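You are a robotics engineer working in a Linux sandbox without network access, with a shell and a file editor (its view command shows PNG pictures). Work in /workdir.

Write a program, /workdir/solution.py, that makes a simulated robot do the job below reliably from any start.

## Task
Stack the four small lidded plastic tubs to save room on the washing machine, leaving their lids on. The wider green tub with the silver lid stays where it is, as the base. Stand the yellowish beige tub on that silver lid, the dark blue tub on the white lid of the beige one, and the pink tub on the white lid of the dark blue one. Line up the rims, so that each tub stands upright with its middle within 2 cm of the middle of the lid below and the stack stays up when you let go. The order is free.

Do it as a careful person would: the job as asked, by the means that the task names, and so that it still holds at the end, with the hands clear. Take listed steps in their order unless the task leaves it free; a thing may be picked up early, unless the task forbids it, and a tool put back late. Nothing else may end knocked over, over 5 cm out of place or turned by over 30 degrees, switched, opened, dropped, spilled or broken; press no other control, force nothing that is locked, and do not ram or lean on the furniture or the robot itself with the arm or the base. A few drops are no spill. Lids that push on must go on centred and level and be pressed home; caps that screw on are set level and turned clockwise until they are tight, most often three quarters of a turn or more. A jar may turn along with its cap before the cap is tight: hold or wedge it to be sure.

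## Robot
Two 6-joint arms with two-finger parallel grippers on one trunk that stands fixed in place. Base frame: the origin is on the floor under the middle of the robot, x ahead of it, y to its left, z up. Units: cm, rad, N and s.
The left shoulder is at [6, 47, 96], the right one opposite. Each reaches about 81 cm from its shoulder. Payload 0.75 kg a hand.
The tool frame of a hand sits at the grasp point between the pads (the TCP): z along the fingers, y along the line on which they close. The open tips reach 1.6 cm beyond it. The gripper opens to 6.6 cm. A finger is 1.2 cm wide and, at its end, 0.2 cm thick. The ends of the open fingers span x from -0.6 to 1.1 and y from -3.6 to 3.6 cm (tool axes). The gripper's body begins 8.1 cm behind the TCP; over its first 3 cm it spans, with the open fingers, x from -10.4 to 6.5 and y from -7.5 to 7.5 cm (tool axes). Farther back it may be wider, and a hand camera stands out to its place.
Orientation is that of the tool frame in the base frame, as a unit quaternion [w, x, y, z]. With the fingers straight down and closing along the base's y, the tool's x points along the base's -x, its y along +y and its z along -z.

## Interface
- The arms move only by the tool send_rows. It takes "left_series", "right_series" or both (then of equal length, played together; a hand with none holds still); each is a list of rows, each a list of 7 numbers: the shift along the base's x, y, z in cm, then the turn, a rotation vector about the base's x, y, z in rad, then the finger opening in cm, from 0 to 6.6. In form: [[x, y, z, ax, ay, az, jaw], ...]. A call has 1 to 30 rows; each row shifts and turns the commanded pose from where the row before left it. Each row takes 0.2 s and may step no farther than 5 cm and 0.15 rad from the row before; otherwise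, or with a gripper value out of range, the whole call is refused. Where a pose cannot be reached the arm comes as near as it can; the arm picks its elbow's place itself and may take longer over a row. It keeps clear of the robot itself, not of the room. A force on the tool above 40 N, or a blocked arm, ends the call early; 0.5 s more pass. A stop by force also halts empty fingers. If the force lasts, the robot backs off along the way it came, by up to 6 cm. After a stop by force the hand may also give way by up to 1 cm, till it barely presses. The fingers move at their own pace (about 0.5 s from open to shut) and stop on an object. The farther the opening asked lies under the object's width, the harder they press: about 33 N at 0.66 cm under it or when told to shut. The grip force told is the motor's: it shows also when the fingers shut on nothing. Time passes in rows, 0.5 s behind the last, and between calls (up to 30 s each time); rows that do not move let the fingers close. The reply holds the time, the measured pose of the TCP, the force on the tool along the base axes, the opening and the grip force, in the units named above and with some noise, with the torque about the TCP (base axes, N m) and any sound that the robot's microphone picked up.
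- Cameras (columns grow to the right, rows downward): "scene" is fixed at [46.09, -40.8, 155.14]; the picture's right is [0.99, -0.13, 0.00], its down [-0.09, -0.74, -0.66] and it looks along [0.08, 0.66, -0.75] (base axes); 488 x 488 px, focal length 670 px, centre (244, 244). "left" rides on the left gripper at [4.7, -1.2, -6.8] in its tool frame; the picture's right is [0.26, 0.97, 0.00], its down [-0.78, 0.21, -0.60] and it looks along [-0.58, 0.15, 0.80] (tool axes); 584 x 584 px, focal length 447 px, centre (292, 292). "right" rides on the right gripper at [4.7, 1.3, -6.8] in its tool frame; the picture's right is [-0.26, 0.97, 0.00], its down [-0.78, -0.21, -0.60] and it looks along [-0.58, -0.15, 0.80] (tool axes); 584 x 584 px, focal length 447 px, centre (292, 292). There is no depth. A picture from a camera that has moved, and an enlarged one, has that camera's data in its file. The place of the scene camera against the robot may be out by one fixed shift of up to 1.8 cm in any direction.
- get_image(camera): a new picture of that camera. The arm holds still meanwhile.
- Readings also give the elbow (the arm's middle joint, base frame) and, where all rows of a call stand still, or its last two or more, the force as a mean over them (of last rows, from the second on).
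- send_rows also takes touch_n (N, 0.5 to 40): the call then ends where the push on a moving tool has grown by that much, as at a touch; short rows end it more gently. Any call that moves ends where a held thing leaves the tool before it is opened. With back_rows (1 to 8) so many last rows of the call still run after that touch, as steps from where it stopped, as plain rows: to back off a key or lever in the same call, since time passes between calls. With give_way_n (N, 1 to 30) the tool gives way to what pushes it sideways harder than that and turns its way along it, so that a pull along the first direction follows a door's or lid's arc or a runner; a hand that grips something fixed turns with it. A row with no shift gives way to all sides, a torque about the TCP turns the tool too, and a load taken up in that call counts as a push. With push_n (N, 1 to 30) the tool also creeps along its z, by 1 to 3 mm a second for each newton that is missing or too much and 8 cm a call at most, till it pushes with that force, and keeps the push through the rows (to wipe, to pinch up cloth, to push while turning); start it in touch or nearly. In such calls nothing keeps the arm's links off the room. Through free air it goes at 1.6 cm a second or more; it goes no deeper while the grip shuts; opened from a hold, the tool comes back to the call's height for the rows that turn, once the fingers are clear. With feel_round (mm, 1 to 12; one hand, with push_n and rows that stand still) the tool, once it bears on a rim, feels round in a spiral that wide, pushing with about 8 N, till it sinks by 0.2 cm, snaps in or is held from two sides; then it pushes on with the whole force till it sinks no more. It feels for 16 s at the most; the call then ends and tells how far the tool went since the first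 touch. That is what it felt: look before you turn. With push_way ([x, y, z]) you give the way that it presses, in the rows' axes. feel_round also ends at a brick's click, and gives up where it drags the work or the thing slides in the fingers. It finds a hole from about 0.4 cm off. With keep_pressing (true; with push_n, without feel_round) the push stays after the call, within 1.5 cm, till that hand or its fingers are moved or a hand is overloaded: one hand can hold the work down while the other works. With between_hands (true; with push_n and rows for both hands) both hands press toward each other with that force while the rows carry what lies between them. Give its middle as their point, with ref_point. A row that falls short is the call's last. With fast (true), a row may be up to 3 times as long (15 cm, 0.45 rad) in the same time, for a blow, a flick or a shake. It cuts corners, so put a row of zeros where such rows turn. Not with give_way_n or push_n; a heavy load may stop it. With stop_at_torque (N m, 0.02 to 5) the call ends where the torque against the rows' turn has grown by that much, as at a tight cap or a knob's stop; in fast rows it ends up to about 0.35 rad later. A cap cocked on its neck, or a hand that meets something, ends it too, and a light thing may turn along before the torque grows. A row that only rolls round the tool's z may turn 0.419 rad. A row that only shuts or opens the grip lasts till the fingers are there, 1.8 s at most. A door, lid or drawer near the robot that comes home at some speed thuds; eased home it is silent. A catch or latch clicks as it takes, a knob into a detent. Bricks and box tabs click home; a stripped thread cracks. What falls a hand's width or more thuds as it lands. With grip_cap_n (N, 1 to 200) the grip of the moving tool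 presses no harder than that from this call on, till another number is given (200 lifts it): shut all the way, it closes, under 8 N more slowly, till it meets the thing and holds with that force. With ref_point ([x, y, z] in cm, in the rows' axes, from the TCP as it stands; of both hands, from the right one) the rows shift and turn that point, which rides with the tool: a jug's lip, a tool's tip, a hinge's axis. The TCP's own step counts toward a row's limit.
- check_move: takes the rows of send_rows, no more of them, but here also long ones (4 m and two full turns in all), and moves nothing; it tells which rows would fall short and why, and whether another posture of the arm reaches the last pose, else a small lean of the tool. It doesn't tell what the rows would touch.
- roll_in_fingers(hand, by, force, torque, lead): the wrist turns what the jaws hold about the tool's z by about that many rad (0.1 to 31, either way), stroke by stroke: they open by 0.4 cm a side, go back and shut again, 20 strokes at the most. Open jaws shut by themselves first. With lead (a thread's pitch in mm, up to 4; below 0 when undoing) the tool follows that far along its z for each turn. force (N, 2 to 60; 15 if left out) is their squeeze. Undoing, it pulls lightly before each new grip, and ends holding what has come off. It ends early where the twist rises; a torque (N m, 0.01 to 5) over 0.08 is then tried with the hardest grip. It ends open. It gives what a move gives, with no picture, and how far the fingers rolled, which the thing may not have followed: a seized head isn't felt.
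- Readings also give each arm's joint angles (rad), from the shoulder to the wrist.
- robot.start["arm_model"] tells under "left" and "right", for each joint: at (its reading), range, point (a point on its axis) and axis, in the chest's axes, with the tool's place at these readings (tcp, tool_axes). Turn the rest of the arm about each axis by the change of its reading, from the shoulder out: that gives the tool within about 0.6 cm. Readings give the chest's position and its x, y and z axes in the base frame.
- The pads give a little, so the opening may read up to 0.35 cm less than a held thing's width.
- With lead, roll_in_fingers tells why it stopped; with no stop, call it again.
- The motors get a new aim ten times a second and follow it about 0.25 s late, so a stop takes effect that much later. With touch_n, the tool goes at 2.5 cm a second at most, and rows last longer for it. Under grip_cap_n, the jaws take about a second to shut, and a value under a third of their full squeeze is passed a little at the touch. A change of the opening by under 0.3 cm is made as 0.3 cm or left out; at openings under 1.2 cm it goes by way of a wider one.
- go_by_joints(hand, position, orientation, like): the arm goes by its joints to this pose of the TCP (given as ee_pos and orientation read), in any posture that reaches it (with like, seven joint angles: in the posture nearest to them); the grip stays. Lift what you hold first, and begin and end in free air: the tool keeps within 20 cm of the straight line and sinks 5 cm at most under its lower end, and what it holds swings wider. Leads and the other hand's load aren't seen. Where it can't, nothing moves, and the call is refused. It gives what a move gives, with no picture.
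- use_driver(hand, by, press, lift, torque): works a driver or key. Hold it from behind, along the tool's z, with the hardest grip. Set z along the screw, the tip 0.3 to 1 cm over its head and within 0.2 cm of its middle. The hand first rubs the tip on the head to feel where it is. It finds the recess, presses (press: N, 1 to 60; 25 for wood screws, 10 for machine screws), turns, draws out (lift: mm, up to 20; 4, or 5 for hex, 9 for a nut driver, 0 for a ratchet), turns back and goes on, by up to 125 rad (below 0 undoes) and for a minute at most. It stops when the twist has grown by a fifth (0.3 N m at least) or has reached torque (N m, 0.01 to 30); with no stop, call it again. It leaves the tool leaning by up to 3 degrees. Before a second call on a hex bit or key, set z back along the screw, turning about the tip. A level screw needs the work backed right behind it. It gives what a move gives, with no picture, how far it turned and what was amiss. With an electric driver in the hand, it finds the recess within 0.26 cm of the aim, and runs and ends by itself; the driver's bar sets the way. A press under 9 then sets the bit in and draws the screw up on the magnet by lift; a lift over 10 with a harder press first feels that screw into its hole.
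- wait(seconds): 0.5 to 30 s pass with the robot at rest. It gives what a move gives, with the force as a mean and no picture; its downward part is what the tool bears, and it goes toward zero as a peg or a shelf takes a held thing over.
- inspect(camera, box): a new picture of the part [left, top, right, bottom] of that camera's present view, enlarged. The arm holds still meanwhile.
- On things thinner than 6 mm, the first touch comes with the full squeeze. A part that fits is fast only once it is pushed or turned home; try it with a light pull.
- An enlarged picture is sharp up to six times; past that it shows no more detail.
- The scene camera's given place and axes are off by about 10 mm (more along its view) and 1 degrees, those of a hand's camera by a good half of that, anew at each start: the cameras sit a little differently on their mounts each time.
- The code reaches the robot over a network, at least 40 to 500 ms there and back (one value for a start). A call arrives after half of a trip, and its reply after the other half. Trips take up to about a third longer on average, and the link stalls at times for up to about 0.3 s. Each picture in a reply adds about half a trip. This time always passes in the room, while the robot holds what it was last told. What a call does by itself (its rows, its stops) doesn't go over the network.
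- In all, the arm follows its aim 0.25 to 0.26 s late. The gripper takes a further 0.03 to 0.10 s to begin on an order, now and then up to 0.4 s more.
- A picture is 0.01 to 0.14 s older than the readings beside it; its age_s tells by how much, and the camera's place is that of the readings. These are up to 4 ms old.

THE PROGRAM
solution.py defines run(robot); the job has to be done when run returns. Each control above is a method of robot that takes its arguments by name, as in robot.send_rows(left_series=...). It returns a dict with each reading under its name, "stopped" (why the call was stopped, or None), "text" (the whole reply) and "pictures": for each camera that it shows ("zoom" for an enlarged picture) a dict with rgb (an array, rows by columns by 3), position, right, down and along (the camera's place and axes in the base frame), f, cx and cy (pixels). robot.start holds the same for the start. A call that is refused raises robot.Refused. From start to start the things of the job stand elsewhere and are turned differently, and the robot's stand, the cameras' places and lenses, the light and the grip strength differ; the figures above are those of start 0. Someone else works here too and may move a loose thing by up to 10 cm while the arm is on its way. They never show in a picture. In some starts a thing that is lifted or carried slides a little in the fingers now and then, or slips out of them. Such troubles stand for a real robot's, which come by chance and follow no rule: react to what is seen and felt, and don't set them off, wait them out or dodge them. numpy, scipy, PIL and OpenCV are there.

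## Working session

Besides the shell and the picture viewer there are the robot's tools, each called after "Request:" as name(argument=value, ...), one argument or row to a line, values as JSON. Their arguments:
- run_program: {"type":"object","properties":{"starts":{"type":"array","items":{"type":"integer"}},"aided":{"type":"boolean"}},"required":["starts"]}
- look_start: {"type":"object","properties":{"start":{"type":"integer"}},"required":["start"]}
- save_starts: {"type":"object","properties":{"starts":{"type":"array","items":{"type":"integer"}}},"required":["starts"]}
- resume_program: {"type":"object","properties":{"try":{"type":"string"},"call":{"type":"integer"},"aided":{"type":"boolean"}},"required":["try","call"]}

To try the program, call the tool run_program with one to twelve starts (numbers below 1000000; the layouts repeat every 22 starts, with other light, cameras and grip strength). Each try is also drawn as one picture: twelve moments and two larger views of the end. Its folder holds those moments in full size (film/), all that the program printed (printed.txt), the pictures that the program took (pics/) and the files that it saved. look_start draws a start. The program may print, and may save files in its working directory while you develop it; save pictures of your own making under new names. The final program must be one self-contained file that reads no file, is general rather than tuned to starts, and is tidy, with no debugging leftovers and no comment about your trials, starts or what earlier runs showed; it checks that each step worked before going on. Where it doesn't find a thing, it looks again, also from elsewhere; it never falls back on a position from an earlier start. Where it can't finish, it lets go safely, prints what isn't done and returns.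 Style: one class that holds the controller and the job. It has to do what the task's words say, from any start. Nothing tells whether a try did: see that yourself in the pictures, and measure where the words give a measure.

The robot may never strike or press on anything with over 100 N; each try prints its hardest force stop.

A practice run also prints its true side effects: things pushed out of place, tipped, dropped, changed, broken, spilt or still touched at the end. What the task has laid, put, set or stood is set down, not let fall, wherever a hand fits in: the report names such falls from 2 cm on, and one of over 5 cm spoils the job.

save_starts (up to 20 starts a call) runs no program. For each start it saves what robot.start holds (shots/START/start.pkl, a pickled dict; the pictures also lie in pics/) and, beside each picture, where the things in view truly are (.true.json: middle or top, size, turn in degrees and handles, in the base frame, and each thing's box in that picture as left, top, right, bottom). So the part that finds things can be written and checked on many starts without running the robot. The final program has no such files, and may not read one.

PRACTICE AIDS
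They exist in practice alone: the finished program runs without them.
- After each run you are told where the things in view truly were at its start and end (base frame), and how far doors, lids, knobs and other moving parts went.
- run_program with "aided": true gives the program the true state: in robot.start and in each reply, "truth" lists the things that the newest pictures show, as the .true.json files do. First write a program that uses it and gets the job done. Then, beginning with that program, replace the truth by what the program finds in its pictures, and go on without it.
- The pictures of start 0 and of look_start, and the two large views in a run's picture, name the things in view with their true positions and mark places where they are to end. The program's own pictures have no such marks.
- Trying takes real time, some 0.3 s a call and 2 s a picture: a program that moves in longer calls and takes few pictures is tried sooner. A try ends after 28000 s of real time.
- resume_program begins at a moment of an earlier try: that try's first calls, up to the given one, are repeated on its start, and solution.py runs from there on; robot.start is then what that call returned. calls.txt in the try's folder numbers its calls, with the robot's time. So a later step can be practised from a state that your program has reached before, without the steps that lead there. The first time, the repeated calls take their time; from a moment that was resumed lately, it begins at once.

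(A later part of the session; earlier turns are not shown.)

Request:
run_program(
  starts=[6600,6601,6602,6603,6604,6605,6606,6607,6608,6609,6610,6611],
)

```text
start 6600: the program ran to its end; ended at 370 s after 237 calls; force stops 0; side effects: none; picture: runs/027_start6600/film.png
truly, at the start (base frame, cm): body butter jar middle [62.3, -10.0, 87.5], turned 90.0 degrees; clay mask lid middle [64.3, 3.0, 89.8], turned 90.0 degrees; night cream jar middle [62.3, 16.0, 87.0], turned 90.0 degrees; body butter lid middle [62.3, -10.0, 90.8], turned 90.0 degrees; sugar scrub jar middle [52.3, -2.0, 87.0], turned 90.0 degrees; night cream lid middle [62.3, 16.0, 89.8], turned 90.0 degrees; dosing cup middle [51.9, -23.0, 88.5], turned 90.0 degrees; sugar scrub lid middle [52.3, -2.0, 89.8], turned 90.0 degrees; washing machine program dial middle [36.2, -4.5, 77.6], turned to -0.0 degrees (shut 0.0, open 315.0); washing machine power button middle [37.0, -20.0, 76.0], slid to -0.0 (shut 0.0, open 0.2); washing machine start button middle [37.0, -30.5, 76.0], slid to -0.0 (shut 0.0, open 0.2); washing machine soap drawer middle [45.3, 13.6, 77.0], slid to 0.0 (shut 0.0, open 20.0); tumble dryer start button middle [35.0, 32.5, 76.0], slid to -0.0 (shut 0.0, open 0.2); tumble dryer power button middle [35.0, 43.0, 76.0], slid to -0.0 (shut 0.0, open 0.2); clay mask jar middle [64.3, 3.0, 87.0], turned 90.0 degrees; jug of liquid wash middle [71.9, -23.0, 91.5], turned -90.0 degrees
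truly, at the end (base frame, cm): body butter jar middle [64.4, 3.0, 93.0], turned 109.0 degrees; clay mask lid middle [64.3, 3.0, 89.8], turned 90.0 degrees; night cream jar middle [64.2, 3.4, 99.0], turned 82.0 degrees; body butter lid middle [64.4, 3.0, 96.3], turned 109.0 degrees; sugar scrub jar middle [64.0, 3.5, 104.4], turned 102.0 degrees; night cream lid middle [64.2, 3.4, 101.7], turned 82.0 degrees; dosing cup middle [51.9, -23.0, 88.5], turned 90.0 degrees; sugar scrub lid middle [64.0, 3.5, 107.2], turned 102.0 degrees; washing machine soap drawer middle [45.3, 13.6, 77.0], slid to 0.0 (shut 0.0, open 20.0); washing machine program dial middle [36.2, -4.5, 77.6], turned to -0.0 degrees (shut 0.0, open 315.0); clay mask jar middle [64.3, 3.0, 87.0], turned 90.0 degrees; jug of liquid wash middle [71.9, -23.0, 91.5], turned -90.0 degrees; glass cleaner spray trigger middle [80.6, 20.7, 107.5], turned to -0.0 degrees (shut 0.0, open 20.0); glass cleaner spray middle [80.6, 17.0, 98.5], turned -90.0 degrees; limescale remover spray trigger middle [80.6, 4.7, 107.5], turned to -0.0 degrees (shut 0.0, open 20.0)
truly, parts that move: washing machine program dial turns from 0 (shut) to 315 (open) degrees: -0 at the start, -0 to -0 on the way, -0 at the end; washing machine power button slides from 0 (shut) to 2 (open) mm: -0 at the start, -0 to -0 on the way, -0 at the end; washing machine start button slides from 0 (shut) to 2 (open) mm: -0 at the start, -0 to -0 on the way, -0 at the end; washing machine soap drawer slides from 0 (shut) to 200 (open) mm: 0 at the start, 0 to 0 on the way, 0 at the end; tumble dryer start button slides from 0 (shut) to 2 (open) mm: -0 at the start, -0 to -0 on the way, -0 at the end; tumble dryer power button slides from 0 (shut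) to 2 (open) mm: -0 at the start, -0 to -0 on the way, -0 at the end; tumble dryer program dial turns from 0 (shut) to 315 (open) degrees: -0 at the start, -0 to -0 on the way, -0 at the end; glass cleaner spray trigger turns from 0 (shut) to 20 (open) degrees: -0 at the start, -0 to -0 on the way, -0 at the end
The tubs are stacked, 0.2, 0.4, 0.3 cm off the middles of the lids below.

start 6601: the program ran to its end; ended at 192 s after 123 calls; force stops 0; side effects: none; picture: runs/027_start6601/film.png
truly, at the start (base frame, cm): body butter jar middle [55.0, -16.9, 87.5], turned 90.0 degrees; clay mask lid middle [57.0, -3.9, 89.8], turned 90.0 degrees; night cream jar middle [55.0, 9.1, 87.0], turned 90.0 degrees; body butter lid middle [55.0, -16.9, 90.8], turned 90.0 degrees; sugar scrub jar middle [45.0, -8.9, 87.0], turned 90.0 degrees; night cream lid middle [55.0, 9.1, 89.8], turned 90.0 degrees; sugar scrub lid middle [45.0, -8.9, 89.8], turned 90.0 degrees; dosing cup middle [44.6, -29.9, 88.5], turned 90.0 degrees; washing machine program dial middle [36.2, -4.5, 77.6], turned to -0.0 degrees (shut 0.0, open 315.0); washing machine soap drawer middle [45.3, 13.6, 77.0], slid to 0.0 (shut 0.0, open 20.0); washing machine power button middle [37.0, -20.0, 76.0], slid to -0.0 (shut 0.0, open 0.2); washing machine start button middle [37.0, -30.5, 76.0], slid to -0.0 (shut 0.0, open 0.2); tumble dryer start button middle [35.0, 32.5, 76.0], slid to -0.0 (shut 0.0, open 0.2); clay mask jar middle [57.0, -3.9, 87.0], turned 90.0 degrees; jug of liquid wash middle [64.6, -29.9, 91.5], turned -90.0 degrees
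truly, at the end (base frame, cm): body butter jar middle [56.8, -3.6, 93.0], turned 100.0 degrees; clay mask lid middle [57.0, -3.9, 89.8], turned 90.0 degrees; night cream jar middle [56.7, -3.6, 99.0], turned 85.0 degrees; body butter lid middle [56.8, -3.6, 96.3], turned 100.0 degrees; sugar scrub jar middle [57.0, -3.6, 104.4], turned 85.0 degrees; night cream lid middle [56.7, -3.6, 101.7], turned 85.0 degrees; dosing cup middle [44.6, -29.9, 88.5], turned 90.0 degrees; sugar scrub lid middle [57.0, -3.6, 107.2], turned 85.0 degrees; washing machine power button middle [37.0, -20.0, 76.0], slid to -0.0 (shut 0.0, open 0.2); washing machine soap drawer middle [45.3, 13.6, 77.0], slid to 0.0 (shut 0.0, open 20.0); jug of liquid wash middle [64.6, -29.9, 91.5], turned -90.0 degrees; washing machine program dial middle [36.2, -4.5, 77.6], turned to -0.0 degrees (shut 0.0, open 315.0); clay mask jar middle [57.0, -3.9, 87.0], turned 90.0 degrees; glass cleaner spray trigger middle [80.6, 20.7, 107.5], turned to -0.0 degrees (shut 0.0, open 20.0)
truly, parts that move: washing machine program dial turns from 0 (shut) to 315 (open) degrees: -0 at the start, -0 to -0 on the way, -0 at the end; washing machine soap drawer slides from 0 (shut) to 200 (open) mm: 0 at the start, 0 to 0 on the way, 0 at the end; washing machine power button slides from 0 (shut) to 2 (open) mm: -0 at the start, -0 to -0 on the way, -0 at the end; washing machine start button slides from 0 (shut) to 2 (open) mm: -0 at the start, -0 to -0 on the way, -0 at the end; tumble dryer start button slides from 0 (shut) to 2 (open) mm: -0 at the start, -0 to -0 on the way, -0 at the end; tumble dryer power button slides from 0 (shut) to 2 (open) mm: -0 at the start, -0 to -0 on the way, -0 at the end; glass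 cleaner spray trigger turns from 0 (shut) to 20 (open) degrees: -0 at the start, -0 to -0 on the way, -0 at the end; washer tap lever turns from 0 (shut) to 90 (open) degrees: -0 at the start, -0 to -0 on the way, -0 at the end
The tubs are stacked, 0.4, 0.1, 0.3 cm off the middles of the lids below.

start 6602: the program ran to its end; ended at 283 s after 161 calls; force stops 0; side effects: none; picture: runs/027_start6602/film.png
truly, at the start (base frame, cm): body butter jar middle [50.8, -5.0, 87.5], turned 90.0 degrees; clay mask lid middle [52.8, 8.0, 89.8], turned 90.0 degrees; night cream jar middle [50.8, 21.0, 87.0], turned 90.0 degrees; body butter lid middle [50.8, -5.0, 90.8], turned 90.0 degrees; sugar scrub jar middle [40.8, 3.0, 87.0], turned 90.0 degrees; night cream lid middle [50.8, 21.0, 89.8], turned 90.0 degrees; dosing cup middle [40.4, -18.0, 88.5], turned 90.0 degrees; sugar scrub lid middle [40.8, 3.0, 89.8], turned 90.0 degrees; clay mask jar middle [52.8, 8.0, 87.0], turned 90.0 degrees; washing machine power button middle [37.0, -15.0, 76.0], slid to -0.0 (shut 0.0, open 0.2); washing machine program dial middle [36.2, 0.5, 77.6], turned to -0.0 degrees (shut 0.0, open 315.0); jug of liquid wash middle [60.4, -18.0, 91.5], turned -90.0 degrees; washing machine soap drawer middle [45.3, 18.6, 77.0], slid to 0.0 (shut 0.0, open 20.0); washing machine start button middle [37.0, -25.5, 76.0], slid to -0.0 (shut 0.0, open 0.2); tumble dryer start button middle [35.0, 37.5, 76.0], slid to -0.0 (shut 0.0, open 0.2)
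truly, at the end (base frame, cm): body butter jar middle [53.0, 8.0, 93.0], turned 99.0 degrees; clay mask lid middle [52.8, 8.0, 89.8], turned 90.0 degrees; night cream jar middle [52.8, 8.1, 98.9], turned 81.0 degrees; body butter lid middle [53.0, 8.0, 96.3], turned 99.0 degrees; sugar scrub jar middle [52.8, 8.1, 104.4], turned 104.0 degrees; night cream lid middle [52.8, 8.1, 101.7], turned 81.0 degrees; dosing cup middle [40.4, -18.0, 88.5], turned 90.0 degrees; sugar scrub lid middle [52.8, 8.1, 107.2], turned 104.0 degrees; jug of liquid wash middle [60.4, -18.0, 91.5], turned -90.0 degrees; washing machine program dial middle [36.2, 0.5, 77.6], turned to -0.0 degrees (shut 0.0, open 315.0); washing machine soap drawer middle [45.3, 18.6, 77.0], slid to 0.0 (shut 0.0, open 20.0); clay mask jar middle [52.8, 8.0, 87.0], turned 90.0 degrees
truly, parts that move: washing machine power button slides from 0 (shut) to 2 (open) mm: -0 at the start, -0 to -0 on the way, -0 at the end; washing machine program dial turns from 0 (shut) to 315 (open) degrees: -0 at the start, -0 to -0 on the way, -0 at the end; washing machine soap drawer slides from 0 (shut) to 200 (open) mm: 0 at the start, 0 to 0 on the way, 0 at the end; washing machine start button slides from 0 (shut) to 2 (open) mm: -0 at the start, -0 to -0 on the way, -0 at the end; tumble dryer start button slides from 0 (shut) to 2 (open) mm: -0 at the start, -0 to -0 on the way, -0 at the end; tumble dryer power button slides from 0 (shut) to 2 (open) mm: -0 at the start, -0 to -0 on the way, -0 at the end; limescale remover spray trigger turns from 0 (shut) to 20 (open) degrees: -0 at the start, -0 to -0 on the way, -0 at the end; washing machine door turns from 0 (shut) to 130 (open) degrees: 0 at the start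, 0 to 0 on the way, 0 at the end
The tubs are stacked, 0.1, 0.3, 0.1 cm off the middles of the lids below.

start 6603: the program ran to its end; ended at 319 s after 158 calls; force stops 0; side effects: none; picture: runs/027_start6603/film.png
truly, at the start (base frame, cm): body butter jar middle [55.0, -14.1, 87.5], turned 90.0 degrees; clay mask lid middle [57.0, -1.1, 89.8], turned 90.0 degrees; night cream jar middle [55.0, 11.9, 87.0], turned 90.0 degrees; body butter lid middle [55.0, -14.1, 90.8], turned 90.0 degrees; sugar scrub jar middle [45.0, -6.1, 87.0], turned 90.0 degrees; night cream lid middle [55.0, 11.9, 89.8], turned 90.0 degrees; sugar scrub lid middle [45.0, -6.1, 89.8], turned 90.0 degrees; washing machine program dial middle [36.2, -4.5, 77.6], turned to -0.0 degrees (shut 0.0, open 315.0); washing machine soap drawer middle [45.3, 13.6, 77.0], slid to 0.0 (shut 0.0, open 20.0); clay mask jar middle [57.0, -1.1, 87.0], turned 90.0 degrees; tumble dryer start button middle [35.0, 32.5, 76.0], slid to -0.0 (shut 0.0, open 0.2); dosing cup middle [44.6, -27.1, 88.5], turned 90.0 degrees
truly, at the end (base frame, cm): body butter jar middle [56.7, -0.7, 93.0], turned 98.0 degrees; clay mask lid middle [57.0, -1.1, 89.8], turned 90.0 degrees; night cream jar middle [56.8, -0.7, 99.0], turned 81.0 degrees; body butter lid middle [56.7, -0.7, 96.3], turned 98.0 degrees; sugar scrub jar middle [56.9, -0.5, 104.4], turned 88.0 degrees; night cream lid middle [56.8, -0.7, 101.7], turned 81.0 degrees; dosing cup middle [44.6, -27.1, 88.5], turned 90.0 degrees; sugar scrub lid middle [56.9, -0.5, 107.2], turned 88.0 degrees; washing machine power button middle [37.0, -20.0, 76.0], slid to -0.0 (shut 0.0, open 0.2); washing machine soap drawer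 middle [45.3, 13.6, 77.0], slid to 0.0 (shut 0.0, open 20.0); washing machine program dial middle [36.2, -4.5, 77.6], turned to -0.0 degrees (shut 0.0, open 315.0); jug of liquid wash middle [64.6, -27.1, 91.5], turned -90.0 degrees; clay mask jar middle [57.0, -1.1, 87.0], turned 90.0 degrees
truly, parts that move: washing machine program dial turns from 0 (shut) to 315 (open) degrees: -0 at the start, -0 to -0 on the way, -0 at the end; washing machine soap drawer slides from 0 (shut) to 200 (open) mm: 0 at the start, 0 to 0 on the way, 0 at the end; tumble dryer start button slides from 0 (shut) to 2 (open) mm: -0 at the start, -0 to -0 on the way, -0 at the end; tumble dryer power button slides from 0 (shut) to 2 (open) mm: -0 at the start, -0 to -0 on the way, -0 at the end; tap spout turns from 0 (shut) to 60 (open) degrees: 0 at the start, 0 to 0 on the way, 0 at the end; washing machine power button slides from 0 (shut) to 2 (open) mm: -0 at the start, -0 to -0 on the way, -0 at the end; washing machine start button slides from 0 (shut) to 2 (open) mm: -0 at the start, -0 to -0 on the way, -0 at the end; limescale remover spray trigger turns from 0 (shut) to 20 (open) degrees: -0 at the start, -0 to -0 on the way, -0 at the end
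The tubs are stacked, 0.5, 0.1, 0.3 cm off the middles of the lids below.

start 6604: the program ran to its end; ended at 198 s after 133 calls; force stops 0; side effects: none; picture: runs/027_start6604/film.png
truly, at the start (base frame, cm): body butter jar middle [55.0, -13.5, 87.5], turned 90.0 degrees; clay mask lid middle [57.0, -0.5, 89.8], turned 90.0 degrees; night cream jar middle [55.0, 12.5, 87.0], turned 90.0 degrees; body butter lid middle [55.0, -13.5, 90.8], turned 90.0 degrees; sugar scrub jar middle [45.0, -5.5, 87.0], turned 90.0 degrees; night cream lid middle [55.0, 12.5, 89.8], turned 90.0 degrees; dosing cup middle [44.6, -26.5, 88.5], turned 90.0 degrees; sugar scrub lid middle [45.0, -5.5, 89.8], turned 90.0 degrees; washing machine soap drawer middle [45.3, 13.6, 77.0], slid to 0.0 (shut 0.0, open 20.0); washing machine power button middle [37.0, -20.0, 76.0], slid to -0.0 (shut 0.0, open 0.2); washing machine program dial middle [36.2, -4.5, 77.6], turned to -0.0 degrees (shut 0.0, open 315.0); tumble dryer start button middle [35.0, 32.5, 76.0], slid to -0.0 (shut 0.0, open 0.2); clay mask jar middle [57.0, -0.5, 87.0], turned 90.0 degrees; washing machine start button middle [37.0, -30.5, 76.0], slid to -0.0 (shut 0.0, open 0.2); jug of liquid wash middle [64.6, -26.5, 91.5], turned -90.0 degrees
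truly, at the end (base frame, cm): body butter jar middle [56.5, -1.1, 93.0], turned 98.0 degrees; clay mask lid middle [57.0, -0.5, 89.8], turned 90.0 degrees; night cream jar middle [55.9, -1.6, 99.0], turned 86.0 degrees; body butter lid middle [56.5, -1.1, 96.3], turned 98.0 degrees; sugar scrub jar middle [55.9, -2.0, 104.4], turned 85.0 degrees; night cream lid middle [55.9, -1.6, 101.7], turned 86.0 degrees; dosing cup middle [44.6, -26.5, 88.5], turned 90.0 degrees; sugar scrub lid middle [55.9, -2.0, 107.2], turned 85.0 degrees; washing machine power button middle [37.0, -20.0, 76.0], slid to -0.0 (shut 0.0, open 0.2); washing machine soap drawer middle [45.3, 13.6, 77.0], slid to 0.0 (shut 0.0, open 20.0); washing machine program dial middle [36.2, -4.5, 77.6], turned to -0.0 degrees (shut 0.0, open 315.0); jug of liquid wash middle [64.6, -26.5, 91.5], turned -90.0 degrees; clay mask jar middle [57.0, -0.5, 87.0], turned 90.0 degrees
truly, parts that move: washing machine soap drawer slides from 0 (shut) to 200 (open) mm: 0 at the start, 0 to 0 on the way, 0 at the end; washing machine power button slides from 0 (shut) to 2 (open) mm: -0 at the start, -0 to -0 on the way, -0 at the end; washing machine program dial turns from 0 (shut) to 315 (open) degrees: -0 at the start, -0 to -0 on the way, -0 at the end; tumble dryer start button slides from 0 (shut) to 2 (open) mm: -0 at the start, -0 to -0 on the way, -0 at the end; washing machine start button slides from 0 (shut) to 2 (open) mm: -0 at the start, -0 to -0 on the way, -0 at the end; tumble dryer power button slides from 0 (shut) to 2 (open) mm: -0 at the start, -0 to -0 on the way, -0 at the end; glass cleaner spray trigger turns from 0 (shut) to 20 (open) degrees: -0 at the start, -0 to -0 on the way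, -0 at the end; limescale remover spray trigger turns from 0 (shut) to 20 (open) degrees: -0 at the start, -0 to -0 on the way, -0 at the end
The tubs are stacked, 0.8, 0.8, 0.4 cm off the middles of the lids below.

start 6605: the program ran to its end; ended at 334 s after 172 calls; force stops 0; side effects: none; picture: runs/027_start6605/film.png
truly, at the start (base frame, cm): body butter jar middle [55.0, -6.2, 87.5], turned 90.0 degrees; clay mask lid middle [57.0, 6.8, 89.8], turned 90.0 degrees; night cream jar middle [55.0, 19.8, 87.0], turned 90.0 degrees; body butter lid middle [55.0, -6.2, 90.8], turned 90.0 degrees; sugar scrub jar middle [45.0, 1.8, 87.0], turned 90.0 degrees; night cream lid middle [55.0, 19.8, 89.8], turned 90.0 degrees; sugar scrub lid middle [45.0, 1.8, 89.8], turned 90.0 degrees; dosing cup middle [44.6, -19.2, 88.5], turned 90.0 degrees; washing machine soap drawer middle [45.3, 13.6, 77.0], slid to 0.0 (shut 0.0, open 20.0); clay mask jar middle [57.0, 6.8, 87.0], turned 90.0 degrees; tumble dryer start button middle [35.0, 32.5, 76.0], slid to -0.0 (shut 0.0, open 0.2); washing machine program dial middle [36.2, -4.5, 77.6], turned to -0.0 degrees (shut 0.0, open 315.0); tumble dryer power button middle [35.0, 43.0, 76.0], slid to -0.0 (shut 0.0, open 0.2); washing machine power button middle [37.0, -20.0, 76.0], slid to -0.0 (shut 0.0, open 0.2); washing machine start button middle [37.0, -30.5, 76.0], slid to -0.0 (shut 0.0, open 0.2); jug of liquid wash middle [64.6, -19.2, 91.5], turned -90.0 degrees
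truly, at the end (base frame, cm): body butter jar middle [57.2, 7.2, 93.0], turned 99.0 degrees; clay mask lid middle [57.0, 6.8, 89.8], turned 90.0 degrees; night cream jar middle [57.2, 7.0, 99.0], turned 81.0 degrees; body butter lid middle [57.2, 7.2, 96.3], turned 99.0 degrees; sugar scrub jar middle [56.9, 7.1, 104.4], turned 99.0 degrees; night cream lid middle [57.2, 7.0, 101.7], turned 81.0 degrees; dosing cup middle [44.6, -19.2, 88.5], turned 90.0 degrees; sugar scrub lid middle [56.9, 7.1, 107.2], turned 99.0 degrees; washing machine program dial middle [36.2, -4.5, 77.6], turned to -0.0 degrees (shut 0.0, open 315.0); jug of liquid wash middle [64.6, -19.2, 91.5], turned -90.0 degrees; washing machine soap drawer middle [45.3, 13.6, 77.0], slid to 0.0 (shut 0.0, open 20.0); clay mask jar middle [57.0, 6.8, 87.0], turned 90.0 degrees
truly, parts that move: washing machine soap drawer slides from 0 (shut) to 200 (open) mm: 0 at the start, 0 to 0 on the way, 0 at the end; tumble dryer start button slides from 0 (shut) to 2 (open) mm: -0 at the start, -0 to -0 on the way, -0 at the end; washing machine program dial turns from 0 (shut) to 315 (open) degrees: -0 at the start, -0 to -0 on the way, -0 at the end; tumble dryer power button slides from 0 (shut) to 2 (open) mm: -0 at the start, -0 to -0 on the way, -0 at the end; washing machine power button slides from 0 (shut) to 2 (open) mm: -0 at the start, -0 to -0 on the way, -0 at the end; washing machine start button slides from 0 (shut) to 2 (open) mm: -0 at the start, -0 to -0 on the way, -0 at the end; limescale remover spray trigger turns from 0 (shut) to 20 (open) degrees: -0 at the start, -0 to -0 on the way, -0 at the end; glass cleaner spray trigger turns from 0 (shut) to 20 (open) degrees: -0 at the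 start, -0 to -0 on the way, -0 at the end
The tubs are stacked, 0.4, 0.1, 0.2 cm off the middles of the lids below.

start 6606: the program ran to its end; ended at 332 s after 195 calls; force stops 0; side effects: none; picture: runs/027_start6606/film.png
truly, at the start (base frame, cm): body butter jar middle [63.5, -20.0, 87.5], turned 90.0 degrees; clay mask lid middle [65.5, -7.0, 89.8], turned 90.0 degrees; night cream jar middle [63.5, 6.0, 87.0], turned 90.0 degrees; body butter lid middle [63.5, -20.0, 90.8], turned 90.0 degrees; sugar scrub jar middle [53.5, -12.0, 87.0], turned 90.0 degrees; night cream lid middle [63.5, 6.0, 89.8], turned 90.0 degrees; dosing cup middle [53.1, -33.0, 88.5], turned 90.0 degrees; sugar scrub lid middle [53.5, -12.0, 89.8], turned 90.0 degrees; washing machine power button middle [37.0, -30.0, 76.0], slid to -0.0 (shut 0.0, open 0.2); washing machine program dial middle [36.2, -14.5, 77.6], turned to -0.0 degrees (shut 0.0, open 315.0); washing machine start button middle [37.0, -40.5, 76.0], slid to -0.0 (shut 0.0, open 0.2); tumble dryer start button middle [35.0, 22.5, 76.0], slid to -0.0 (shut 0.0, open 0.2); washing machine soap drawer middle [45.3, 3.6, 77.0], slid to 0.0 (shut 0.0, open 20.0); jug of liquid wash middle [73.1, -33.0, 91.5], turned -90.0 degrees; clay mask jar middle [65.5, -7.0, 87.0], turned 90.0 degrees; tumble dryer power button middle [35.0, 33.0, 76.0], slid to -0.0 (shut 0.0, open 0.2)
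truly, at the end (base frame, cm): body butter jar middle [65.5, -6.9, 93.0], turned 98.0 degrees; clay mask lid middle [65.5, -7.0, 89.8], turned 90.0 degrees; night cream jar middle [65.6, -7.2, 99.0], turned 69.0 degrees; body butter lid middle [65.5, -6.9, 96.3], turned 98.0 degrees; sugar scrub jar middle [65.3, -7.1, 104.4], turned 85.0 degrees; night cream lid middle [65.6, -7.2, 101.7], turned 69.0 degrees; dosing cup middle [53.1, -33.0, 88.5], turned 90.0 degrees; sugar scrub lid middle [65.3, -7.1, 107.2], turned 85.0 degrees; washing machine program dial middle [36.2, -14.5, 77.6], turned to -0.0 degrees (shut 0.0, open 315.0); washing machine soap drawer middle [45.3, 3.6, 77.0], slid to 0.0 (shut 0.0, open 20.0); clay mask jar middle [65.5, -7.0, 87.0], turned 90.0 degrees; jug of liquid wash middle [73.1, -33.0, 91.5], turned -90.0 degrees; glass cleaner spray trigger middle [80.6, 10.7, 107.5], turned to -0.0 degrees (shut 0.0, open 20.0); glass cleaner spray middle [80.6, 7.0, 98.5], turned -90.0 degrees; limescale remover spray trigger middle [80.6, -5.3, 107.5], turned to -0.0 degrees (shut 0.0, open 20.0); hand-wash bowl middle [74.6, 35.0, 90.1], turned 90.0 degrees
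truly, parts that move: washing machine power button slides from 0 (shut) to 2 (open) mm: -0 at the start, -0 to -0 on the way, -0 at the end; washing machine program dial turns from 0 (shut) to 315 (open) degrees: -0 at the start, -0 to -0 on the way, -0 at the end; washing machine start button slides from 0 (shut) to 2 (open) mm: -0 at the start, -0 to -0 on the way, -0 at the end; tumble dryer start button slides from 0 (shut) to 2 (open) mm: -0 at the start, -0 to -0 on the way, -0 at the end; washing machine soap drawer slides from 0 (shut) to 200 (open) mm: 0 at the start, 0 to 0 on the way, 0 at the end; tumble dryer power button slides from 0 (shut) to 2 (open) mm: -0 at the start, -0 to -0 on the way, -0 at the end; tumble dryer program dial turns from 0 (shut) to 315 (open) degrees: -0 at the start, -0 to -0 on the way, -0 at the end; glass cleaner spray trigger turns from 0 (shut) to 20 (open) degrees: -0 at the start, -0 to -0 on the way, -0 at the end
Setback: the left arm's move is cut short: stopped in row 13 (left hand): the held thing left the tool; the commanded pose is now the measured one.
The tubs are stacked, 0.1, 0.3, 0.3 cm off the middles of the lids below.

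start 6607: the program ran to its end; ended at 278 s after 189 calls; force stops 0; side effects: none; picture: runs/027_start6607/film.png
truly, at the start (base frame, cm): body butter jar middle [61.1, 0.0, 87.5], turned 90.0 degrees; clay mask lid middle [63.1, 13.0, 89.8], turned 90.0 degrees; night cream jar middle [61.1, 26.0, 87.0], turned 90.0 degrees; body butter lid middle [61.1, 0.0, 90.8], turned 90.0 degrees; sugar scrub jar middle [51.1, 8.0, 87.0], turned 90.0 degrees; night cream lid middle [61.1, 26.0, 89.8], turned 90.0 degrees; sugar scrub lid middle [51.1, 8.0, 89.8], turned 90.0 degrees; washing machine soap drawer middle [45.3, 23.6, 77.0], slid to 0.0 (shut 0.0, open 20.0); tumble dryer start button middle [35.0, 42.5, 76.0], slid to -0.0 (shut 0.0, open 0.2); washing machine program dial middle [36.2, 5.5, 77.6], turned to -0.0 degrees (shut 0.0, open 315.0); clay mask jar middle [63.1, 13.0, 87.0], turned 90.0 degrees; tap spout middle [76.5, -60.0, 113.0], turned to 0.0 degrees (shut 0.0, open 60.0); tumble dryer power button middle [35.0, 53.0, 76.0], slid to -0.0 (shut 0.0, open 0.2)
truly, at the end (base frame, cm): body butter jar middle [63.1, 12.9, 93.0], turned 103.0 degrees; clay mask lid middle [63.1, 13.0, 89.8], turned 90.0 degrees; night cream jar middle [63.0, 13.0, 99.0], turned 83.0 degrees; body butter lid middle [63.1, 12.9, 96.3], turned 103.0 degrees; sugar scrub jar middle [62.8, 13.1, 104.4], turned 103.0 degrees; night cream lid middle [63.0, 13.0, 101.7], turned 83.0 degrees; dosing cup middle [50.7, -13.0, 88.5], turned 90.0 degrees; sugar scrub lid middle [62.8, 13.1, 107.2], turned 103.0 degrees; washing machine soap drawer middle [45.3, 23.6, 77.0], slid to 0.0 (shut 0.0, open 20.0); clay mask jar middle [63.1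, 13.0, 87.0], turned 90.0 degrees; washing machine program dial middle [36.2, 5.5, 77.6], turned to -0.0 degrees (shut 0.0, open 315.0); jug of liquid wash middle [70.7, -13.0, 91.5], turned -90.0 degrees; glass cleaner spray trigger middle [80.6, 30.7, 107.5], turned to -0.0 degrees (shut 0.0, open 20.0)
truly, parts that move: washing machine soap drawer slides from 0 (shut) to 200 (open) mm: 0 at the start, 0 to 0 on the way, 0 at the end; tumble dryer start button slides from 0 (shut) to 2 (open) mm: -0 at the start, -0 to -0 on the way, -0 at the end; washing machine program dial turns from 0 (shut) to 315 (open) degrees: -0 at the start, -0 to -0 on the way, -0 at the end; tap spout turns from 0 (shut) to 60 (open) degrees: 0 at the start, 0 to 0 on the way, 0 at the end; tumble dryer power button slides from 0 (shut) to 2 (open) mm: -0 at the start, -0 to -0 on the way, -0 at the end; glass cleaner spray trigger turns from 0 (shut) to 20 (open) degrees: -0 at the start, -0 to -0 on the way, -0 at the end; washing machine start button slides from 0 (shut) to 2 (open) mm: -0 at the start, -0 to -0 on the way, -0 at the end; washing machine power button slides from 0 (shut) to 2 (open) mm: -0 at the start, -0 to -0 on the way, -0 at the end
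Setback: the blue tub is not seen in the fingers.
The tubs are stacked, 0.0, 0.1, 0.2 cm off the middles of the lids below.

start 6608: the program ran to its end; ended at 282 s after 159 calls; force stops 0; side effects: none; picture: runs/027_start6608/film.png
truly, at the start (base frame, cm): body butter jar middle [55.0, -5.7, 87.5], turned 90.0 degrees; clay mask lid middle [57.0, 7.3, 89.8], turned 90.0 degrees; night cream jar middle [55.0, 20.3, 87.0], turned 90.0 degrees; body butter lid middle [55.0, -5.7, 90.8], turned 90.0 degrees; sugar scrub jar middle [45.0, 2.3, 87.0], turned 90.0 degrees; night cream lid middle [55.0, 20.3, 89.8], turned 90.0 degrees; sugar scrub lid middle [45.0, 2.3, 89.8], turned 90.0 degrees; tumble dryer start button middle [35.0, 32.5, 76.0], slid to -0.0 (shut 0.0, open 0.2); washing machine soap drawer middle [45.3, 13.6, 77.0], slid to 0.0 (shut 0.0, open 20.0); clay mask jar middle [57.0, 7.3, 87.0], turned 90.0 degrees; tumble dryer power button middle [35.0, 43.0, 76.0], slid to -0.0 (shut 0.0, open 0.2); washing machine program dial middle [36.2, -4.5, 77.6], turned to -0.0 degrees (shut 0.0, open 315.0); tumble dryer program dial middle [34.1, 58.5, 77.6], turned to -0.0 degrees (shut 0.0, open 315.0); glass cleaner spray trigger middle [80.6, 20.7, 107.5], turned to -0.0 degrees (shut 0.0, open 20.0)
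truly, at the end (base frame, cm): body butter jar middle [57.0, 7.4, 93.0], turned 98.0 degrees; clay mask lid middle [57.0, 7.3, 89.8], turned 90.0 degrees; night cream jar middle [56.8, 7.6, 98.9], turned 81.0 degrees; body butter lid middle [57.0, 7.4, 96.2], turned 98.0 degrees; sugar scrub jar middle [56.5, 7.8, 104.4], turned 102.0 degrees; night cream lid middle [56.8, 7.6, 101.7], turned 81.0 degrees; dosing cup middle [44.6, -18.7, 88.5], turned 90.0 degrees; sugar scrub lid middle [56.5, 7.8, 107.2], turned 102.0 degrees; washing machine program dial middle [36.2, -4.5, 77.6], turned to -0.0 degrees (shut 0.0, open 315.0); jug of liquid wash middle [64.6, -18.7, 91.5], turned -90.0 degrees; washing machine soap drawer middle [45.3, 13.6, 77.0], slid to 0.0 (shut 0.0, open 20.0); clay mask jar middle [57.0, 7.3, 87.0], turned 90.0 degrees; tumble dryer program dial middle [34.1, 58.5, 77.6], turned to -0.0 degrees (shut 0.0, open 315.0)
truly, parts that move: tumble dryer start button slides from 0 (shut) to 2 (open) mm: -0 at the start, -0 to -0 on the way, -0 at the end; washing machine soap drawer slides from 0 (shut) to 200 (open) mm: 0 at the start, 0 to 0 on the way, 0 at the end; tumble dryer power button slides from 0 (shut) to 2 (open) mm: -0 at the start, -0 to -0 on the way, -0 at the end; washing machine program dial turns from 0 (shut) to 315 (open) degrees: -0 at the start, -0 to -0 on the way, -0 at the end; tumble dryer program dial turns from 0 (shut) to 315 (open) degrees: -0 at the start, -0 to -0 on the way, -0 at the end; glass cleaner spray trigger turns from 0 (shut) to 20 (open) degrees: -0 at the start, -0 to -0 on the way, -0 at the end; washing machine power button slides from 0 (shut) to 2 (open) mm: -0 at the start, -0 to -0 on the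 way, -0 at the end; washing machine start button slides from 0 (shut) to 2 (open) mm: -0 at the start, -0 to -0 on the way, -0 at the end
The tubs are stacked, 0.1, 0.3, 0.3 cm off the middles of the lids below.

start 6609: the program ran to its end; ended at 306 s after 187 calls; force stops 0; side effects: none; picture: runs/027_start6609/film.png
truly, at the start (base frame, cm): body butter jar middle [55.0, -5.8, 87.5], turned 90.0 degrees; clay mask lid middle [57.0, 7.2, 89.8], turned 90.0 degrees; night cream jar middle [55.0, 20.2, 87.0], turned 90.0 degrees; body butter lid middle [55.0, -5.8, 90.8], turned 90.0 degrees; sugar scrub jar middle [45.0, 2.2, 87.0], turned 90.0 degrees; night cream lid middle [55.0, 20.2, 89.8], turned 90.0 degrees; sugar scrub lid middle [45.0, 2.2, 89.8], turned 90.0 degrees; washing machine soap drawer middle [45.3, 13.6, 77.0], slid to 0.0 (shut 0.0, open 20.0); clay mask jar middle [57.0, 7.2, 87.0], turned 90.0 degrees; tumble dryer start button middle [35.0, 32.5, 76.0], slid to -0.0 (shut 0.0, open 0.2); washing machine program dial middle [36.2, -4.5, 77.6], turned to -0.0 degrees (shut 0.0, open 315.0); dosing cup middle [44.6, -18.8, 88.5], turned 90.0 degrees; tumble dryer power button middle [35.0, 43.0, 76.0], slid to -0.0 (shut 0.0, open 0.2)
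truly, at the end (base frame, cm): body butter jar middle [57.0, 7.0, 93.0], turned 111.0 degrees; clay mask lid middle [57.1, 7.2, 89.8], turned 89.0 degrees; night cream jar middle [57.2, 6.9, 99.0], turned 79.0 degrees; body butter lid middle [57.0, 7.0, 96.3], turned 111.0 degrees; sugar scrub jar middle [56.9, 7.0, 104.4], turned 84.0 degrees; night cream lid middle [57.2, 6.9, 101.7], turned 79.0 degrees; dosing cup middle [44.6, -18.8, 88.5], turned 90.0 degrees; sugar scrub lid middle [56.9, 7.0, 107.2], turned 84.0 degrees; washing machine program dial middle [36.2, -4.5, 77.6], turned to -0.0 degrees (shut 0.0, open 315.0); washing machine power button middle [37.0, -20.0, 76.0], slid to -0.0 (shut 0.0, open 0.2); jug of liquid wash middle [64.6, -18.8, 91.5], turned -90.0 degrees; washing machine soap drawer middle [45.3, 13.6, 77.0], slid to 0.0 (shut 0.0, open 20.0); clay mask jar middle [57.1, 7.2, 87.0], turned 89.0 degrees
truly, parts that move: washing machine soap drawer slides from 0 (shut) to 200 (open) mm: 0 at the start, 0 to 0 on the way, 0 at the end; tumble dryer start button slides from 0 (shut) to 2 (open) mm: -0 at the start, -0 to -0 on the way, -0 at the end; washing machine program dial turns from 0 (shut) to 315 (open) degrees: -0 at the start, -0 to -0 on the way, -0 at the end; tumble dryer power button slides from 0 (shut) to 2 (open) mm: -0 at the start, -0 to -0 on the way, -0 at the end; tap spout turns from 0 (shut) to 60 (open) degrees: 0 at the start, 0 to 0 on the way, 0 at the end; washing machine power button slides from 0 (shut) to 2 (open) mm: -0 at the start, -0 to -0 on the way, -0 at the end; washing machine start button slides from 0 (shut) to 2 (open) mm: -0 at the start, -0 to -0 on the way, -0 at the end; limescale remover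 spray trigger turns from 0 (shut) to 20 (open) degrees: -0 at the start, -0 to -0 on the way, -0 at the end
Setback: the left arm's move is cut short: stopped in row 15 (left hand): the held thing left the tool; the commanded pose is now the measured one.
The tubs are stacked, 0.2, 0.2, 0.3 cm off the middles of the lids below.

start 6610: the program ran to its end; ended at 351 s after 187 calls; force stops 0; side effects: none; picture: runs/027_start6610/film.png
truly, at the start (base frame, cm): body butter jar middle [55.3, -10.0, 87.5], turned 90.0 degrees; clay mask lid middle [57.3, 3.0, 89.8], turned 90.0 degrees; night cream jar middle [55.3, 16.0, 87.0], turned 90.0 degrees; body butter lid middle [55.3, -10.0, 90.8], turned 90.0 degrees; sugar scrub jar middle [45.3, -2.0, 87.0], turned 90.0 degrees; night cream lid middle [55.3, 16.0, 89.8], turned 90.0 degrees; sugar scrub lid middle [45.3, -2.0, 89.8], turned 90.0 degrees; clay mask jar middle [57.3, 3.0, 87.0], turned 90.0 degrees; tumble dryer start button middle [40.0, 32.5, 76.0], slid to -0.0 (shut 0.0, open 0.2); washing machine soap drawer middle [50.3, 13.6, 77.0], slid to 0.0 (shut 0.0, open 20.0); washing machine program dial middle [41.2, -4.5, 77.6], turned to -0.0 degrees (shut 0.0, open 315.0)
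truly, at the end (base frame, cm): body butter jar middle [57.1, 2.7, 93.0], turned 97.0 degrees; clay mask lid middle [57.4, 3.0, 89.8], turned 90.0 degrees; night cream jar middle [56.8, 2.4, 99.0], turned 82.0 degrees; body butter lid middle [57.1, 2.7, 96.3], turned 97.0 degrees; sugar scrub jar middle [56.6, 2.2, 104.4], turned 101.0 degrees; night cream lid middle [56.8, 2.4, 101.7], turned 82.0 degrees; dosing cup middle [44.9, -23.0, 88.5], turned 90.0 degrees; sugar scrub lid middle [56.6, 2.2, 107.2], turned 101.0 degrees; washing machine power button middle [42.0, -20.0, 76.0], slid to -0.0 (shut 0.0, open 0.2); washing machine program dial middle [41.2, -4.5, 77.6], turned to -0.0 degrees (shut 0.0, open 315.0); jug of liquid wash middle [64.9, -23.0, 91.5], turned -90.0 degrees; washing machine soap drawer middle [50.3, 13.6, 77.0], slid to 0.0 (shut 0.0, open 20.0); clay mask jar middle [57.4, 3.0, 87.0], turned 90.0 degrees
truly, parts that move: tumble dryer start button slides from 0 (shut) to 2 (open) mm: -0 at the start, -0 to -0 on the way, -0 at the end; washing machine soap drawer slides from 0 (shut) to 200 (open) mm: 0 at the start, 0 to 0 on the way, 0 at the end; washing machine program dial turns from 0 (shut) to 315 (open) degrees: -0 at the start, -0 to -0 on the way, -0 at the end; tumble dryer power button slides from 0 (shut) to 2 (open) mm: -0 at the start, -0 to -0 on the way, -0 at the end; washing machine power button slides from 0 (shut) to 2 (open) mm: -0 at the start, -0 to -0 on the way, -0 at the end; washing machine start button slides from 0 (shut) to 2 (open) mm: -0 at the start, -0 to -0 on the way, -0 at the end; limescale remover spray trigger turns from 0 (shut) to 20 (open) degrees: -0 at the start, -0 to -0 on the way,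 -0 at the end; washer tap lever turns from 0 (shut) to 90 (open) degrees: -0 at the start, -0 to -0 on the way, -0 at the end
The tubs are stacked, 0.4, 0.5, 0.2 cm off the middles of the lids below.

start 6611: the program ran to its end; ended at 274 s after 191 calls; force stops 0; side effects: none; picture: runs/027_start6611/film.png
truly, at the start (base frame, cm): body butter jar middle [60.1, -20.0, 87.5], turned 90.0 degrees; clay mask lid middle [62.1, -7.0, 89.8], turned 90.0 degrees; night cream jar middle [60.1, 6.0, 87.0], turned 90.0 degrees; body butter lid middle [60.1, -20.0, 90.8], turned 90.0 degrees; sugar scrub jar middle [50.1, -12.0, 87.0], turned 90.0 degrees; night cream lid middle [60.1, 6.0, 89.8], turned 90.0 degrees; dosing cup middle [49.7, -33.0, 88.5], turned 90.0 degrees; sugar scrub lid middle [50.1, -12.0, 89.8], turned 90.0 degrees; washing machine program dial middle [36.2, -14.5, 77.6], turned to -0.0 degrees (shut 0.0, open 315.0); washing machine power button middle [37.0, -30.0, 76.0], slid to -0.0 (shut 0.0, open 0.2); tumble dryer start button middle [35.0, 22.5, 76.0], slid to -0.0 (shut 0.0, open 0.2); washing machine soap drawer middle [45.3, 3.6, 77.0], slid to 0.0 (shut 0.0, open 20.0); washing machine start button middle [37.0, -40.5, 76.0], slid to -0.0 (shut 0.0, open 0.2); tumble dryer power button middle [35.0, 33.0, 76.0], slid to -0.0 (shut 0.0, open 0.2); clay mask jar middle [62.1, -7.0, 87.0], turned 90.0 degrees; jug of liquid wash middle [69.7, -33.0, 91.5], turned -90.0 degrees
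truly, at the end (base frame, cm): body butter jar middle [61.4, -7.3, 93.0], turned 101.0 degrees; clay mask lid middle [62.3, -7.0, 89.8], turned 91.0 degrees; night cream jar middle [61.5, -7.6, 99.0], turned 66.0 degrees; body butter lid middle [61.4, -7.4, 96.3], turned 101.0 degrees; sugar scrub jar middle [61.6, -7.0, 104.4], turned 88.0 degrees; night cream lid middle [61.5, -7.6, 101.7], turned 66.0 degrees; dosing cup middle [49.7, -33.0, 88.5], turned 90.0 degrees; sugar scrub lid middle [61.6, -7.0, 107.2], turned 88.0 degrees; washing machine soap drawer middle [45.3, 3.6, 77.0], slid to 0.0 (shut 0.0, open 20.0); clay mask jar middle [62.3, -7.0, 87.0], turned 91.0 degrees; jug of liquid wash middle [69.7, -33.0, 91.5], turned -90.0 degrees; glass cleaner spray trigger middle [80.6, 10.7, 107.5], turned to -0.0 degrees (shut 0.0, open 20.0); glass cleaner spray middle [80.6, 7.0, 98.5], turned -90.0 degrees
truly, parts that move: washing machine program dial turns from 0 (shut) to 315 (open) degrees: -0 at the start, -0 to -0 on the way, -0 at the end; washing machine power button slides from 0 (shut) to 2 (open) mm: -0 at the start, -0 to -0 on the way, -0 at the end; tumble dryer start button slides from 0 (shut) to 2 (open) mm: -0 at the start, -0 to -0 on the way, -0 at the end; washing machine soap drawer slides from 0 (shut) to 200 (open) mm: 0 at the start, 0 to 0 on the way, 0 at the end; washing machine start button slides from 0 (shut) to 2 (open) mm: -0 at the start, -0 to -0 on the way, -0 at the end; tumble dryer power button slides from 0 (shut) to 2 (open) mm: -0 at the start, -0 to -0 on the way, -0 at the end; glass cleaner spray trigger turns from 0 (shut) to 20 (open) degrees: -0 at the start, -0 to -0 on the way, -0 at the end; limescale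 remover spray trigger turns from 0 (shut) to 20 (open) degrees: -0 at the start, -0 to -0 on the way, -0 at the end
The tubs are stacked, 0.9, 0.3, 0.6 cm off the middles of the lids below.
```

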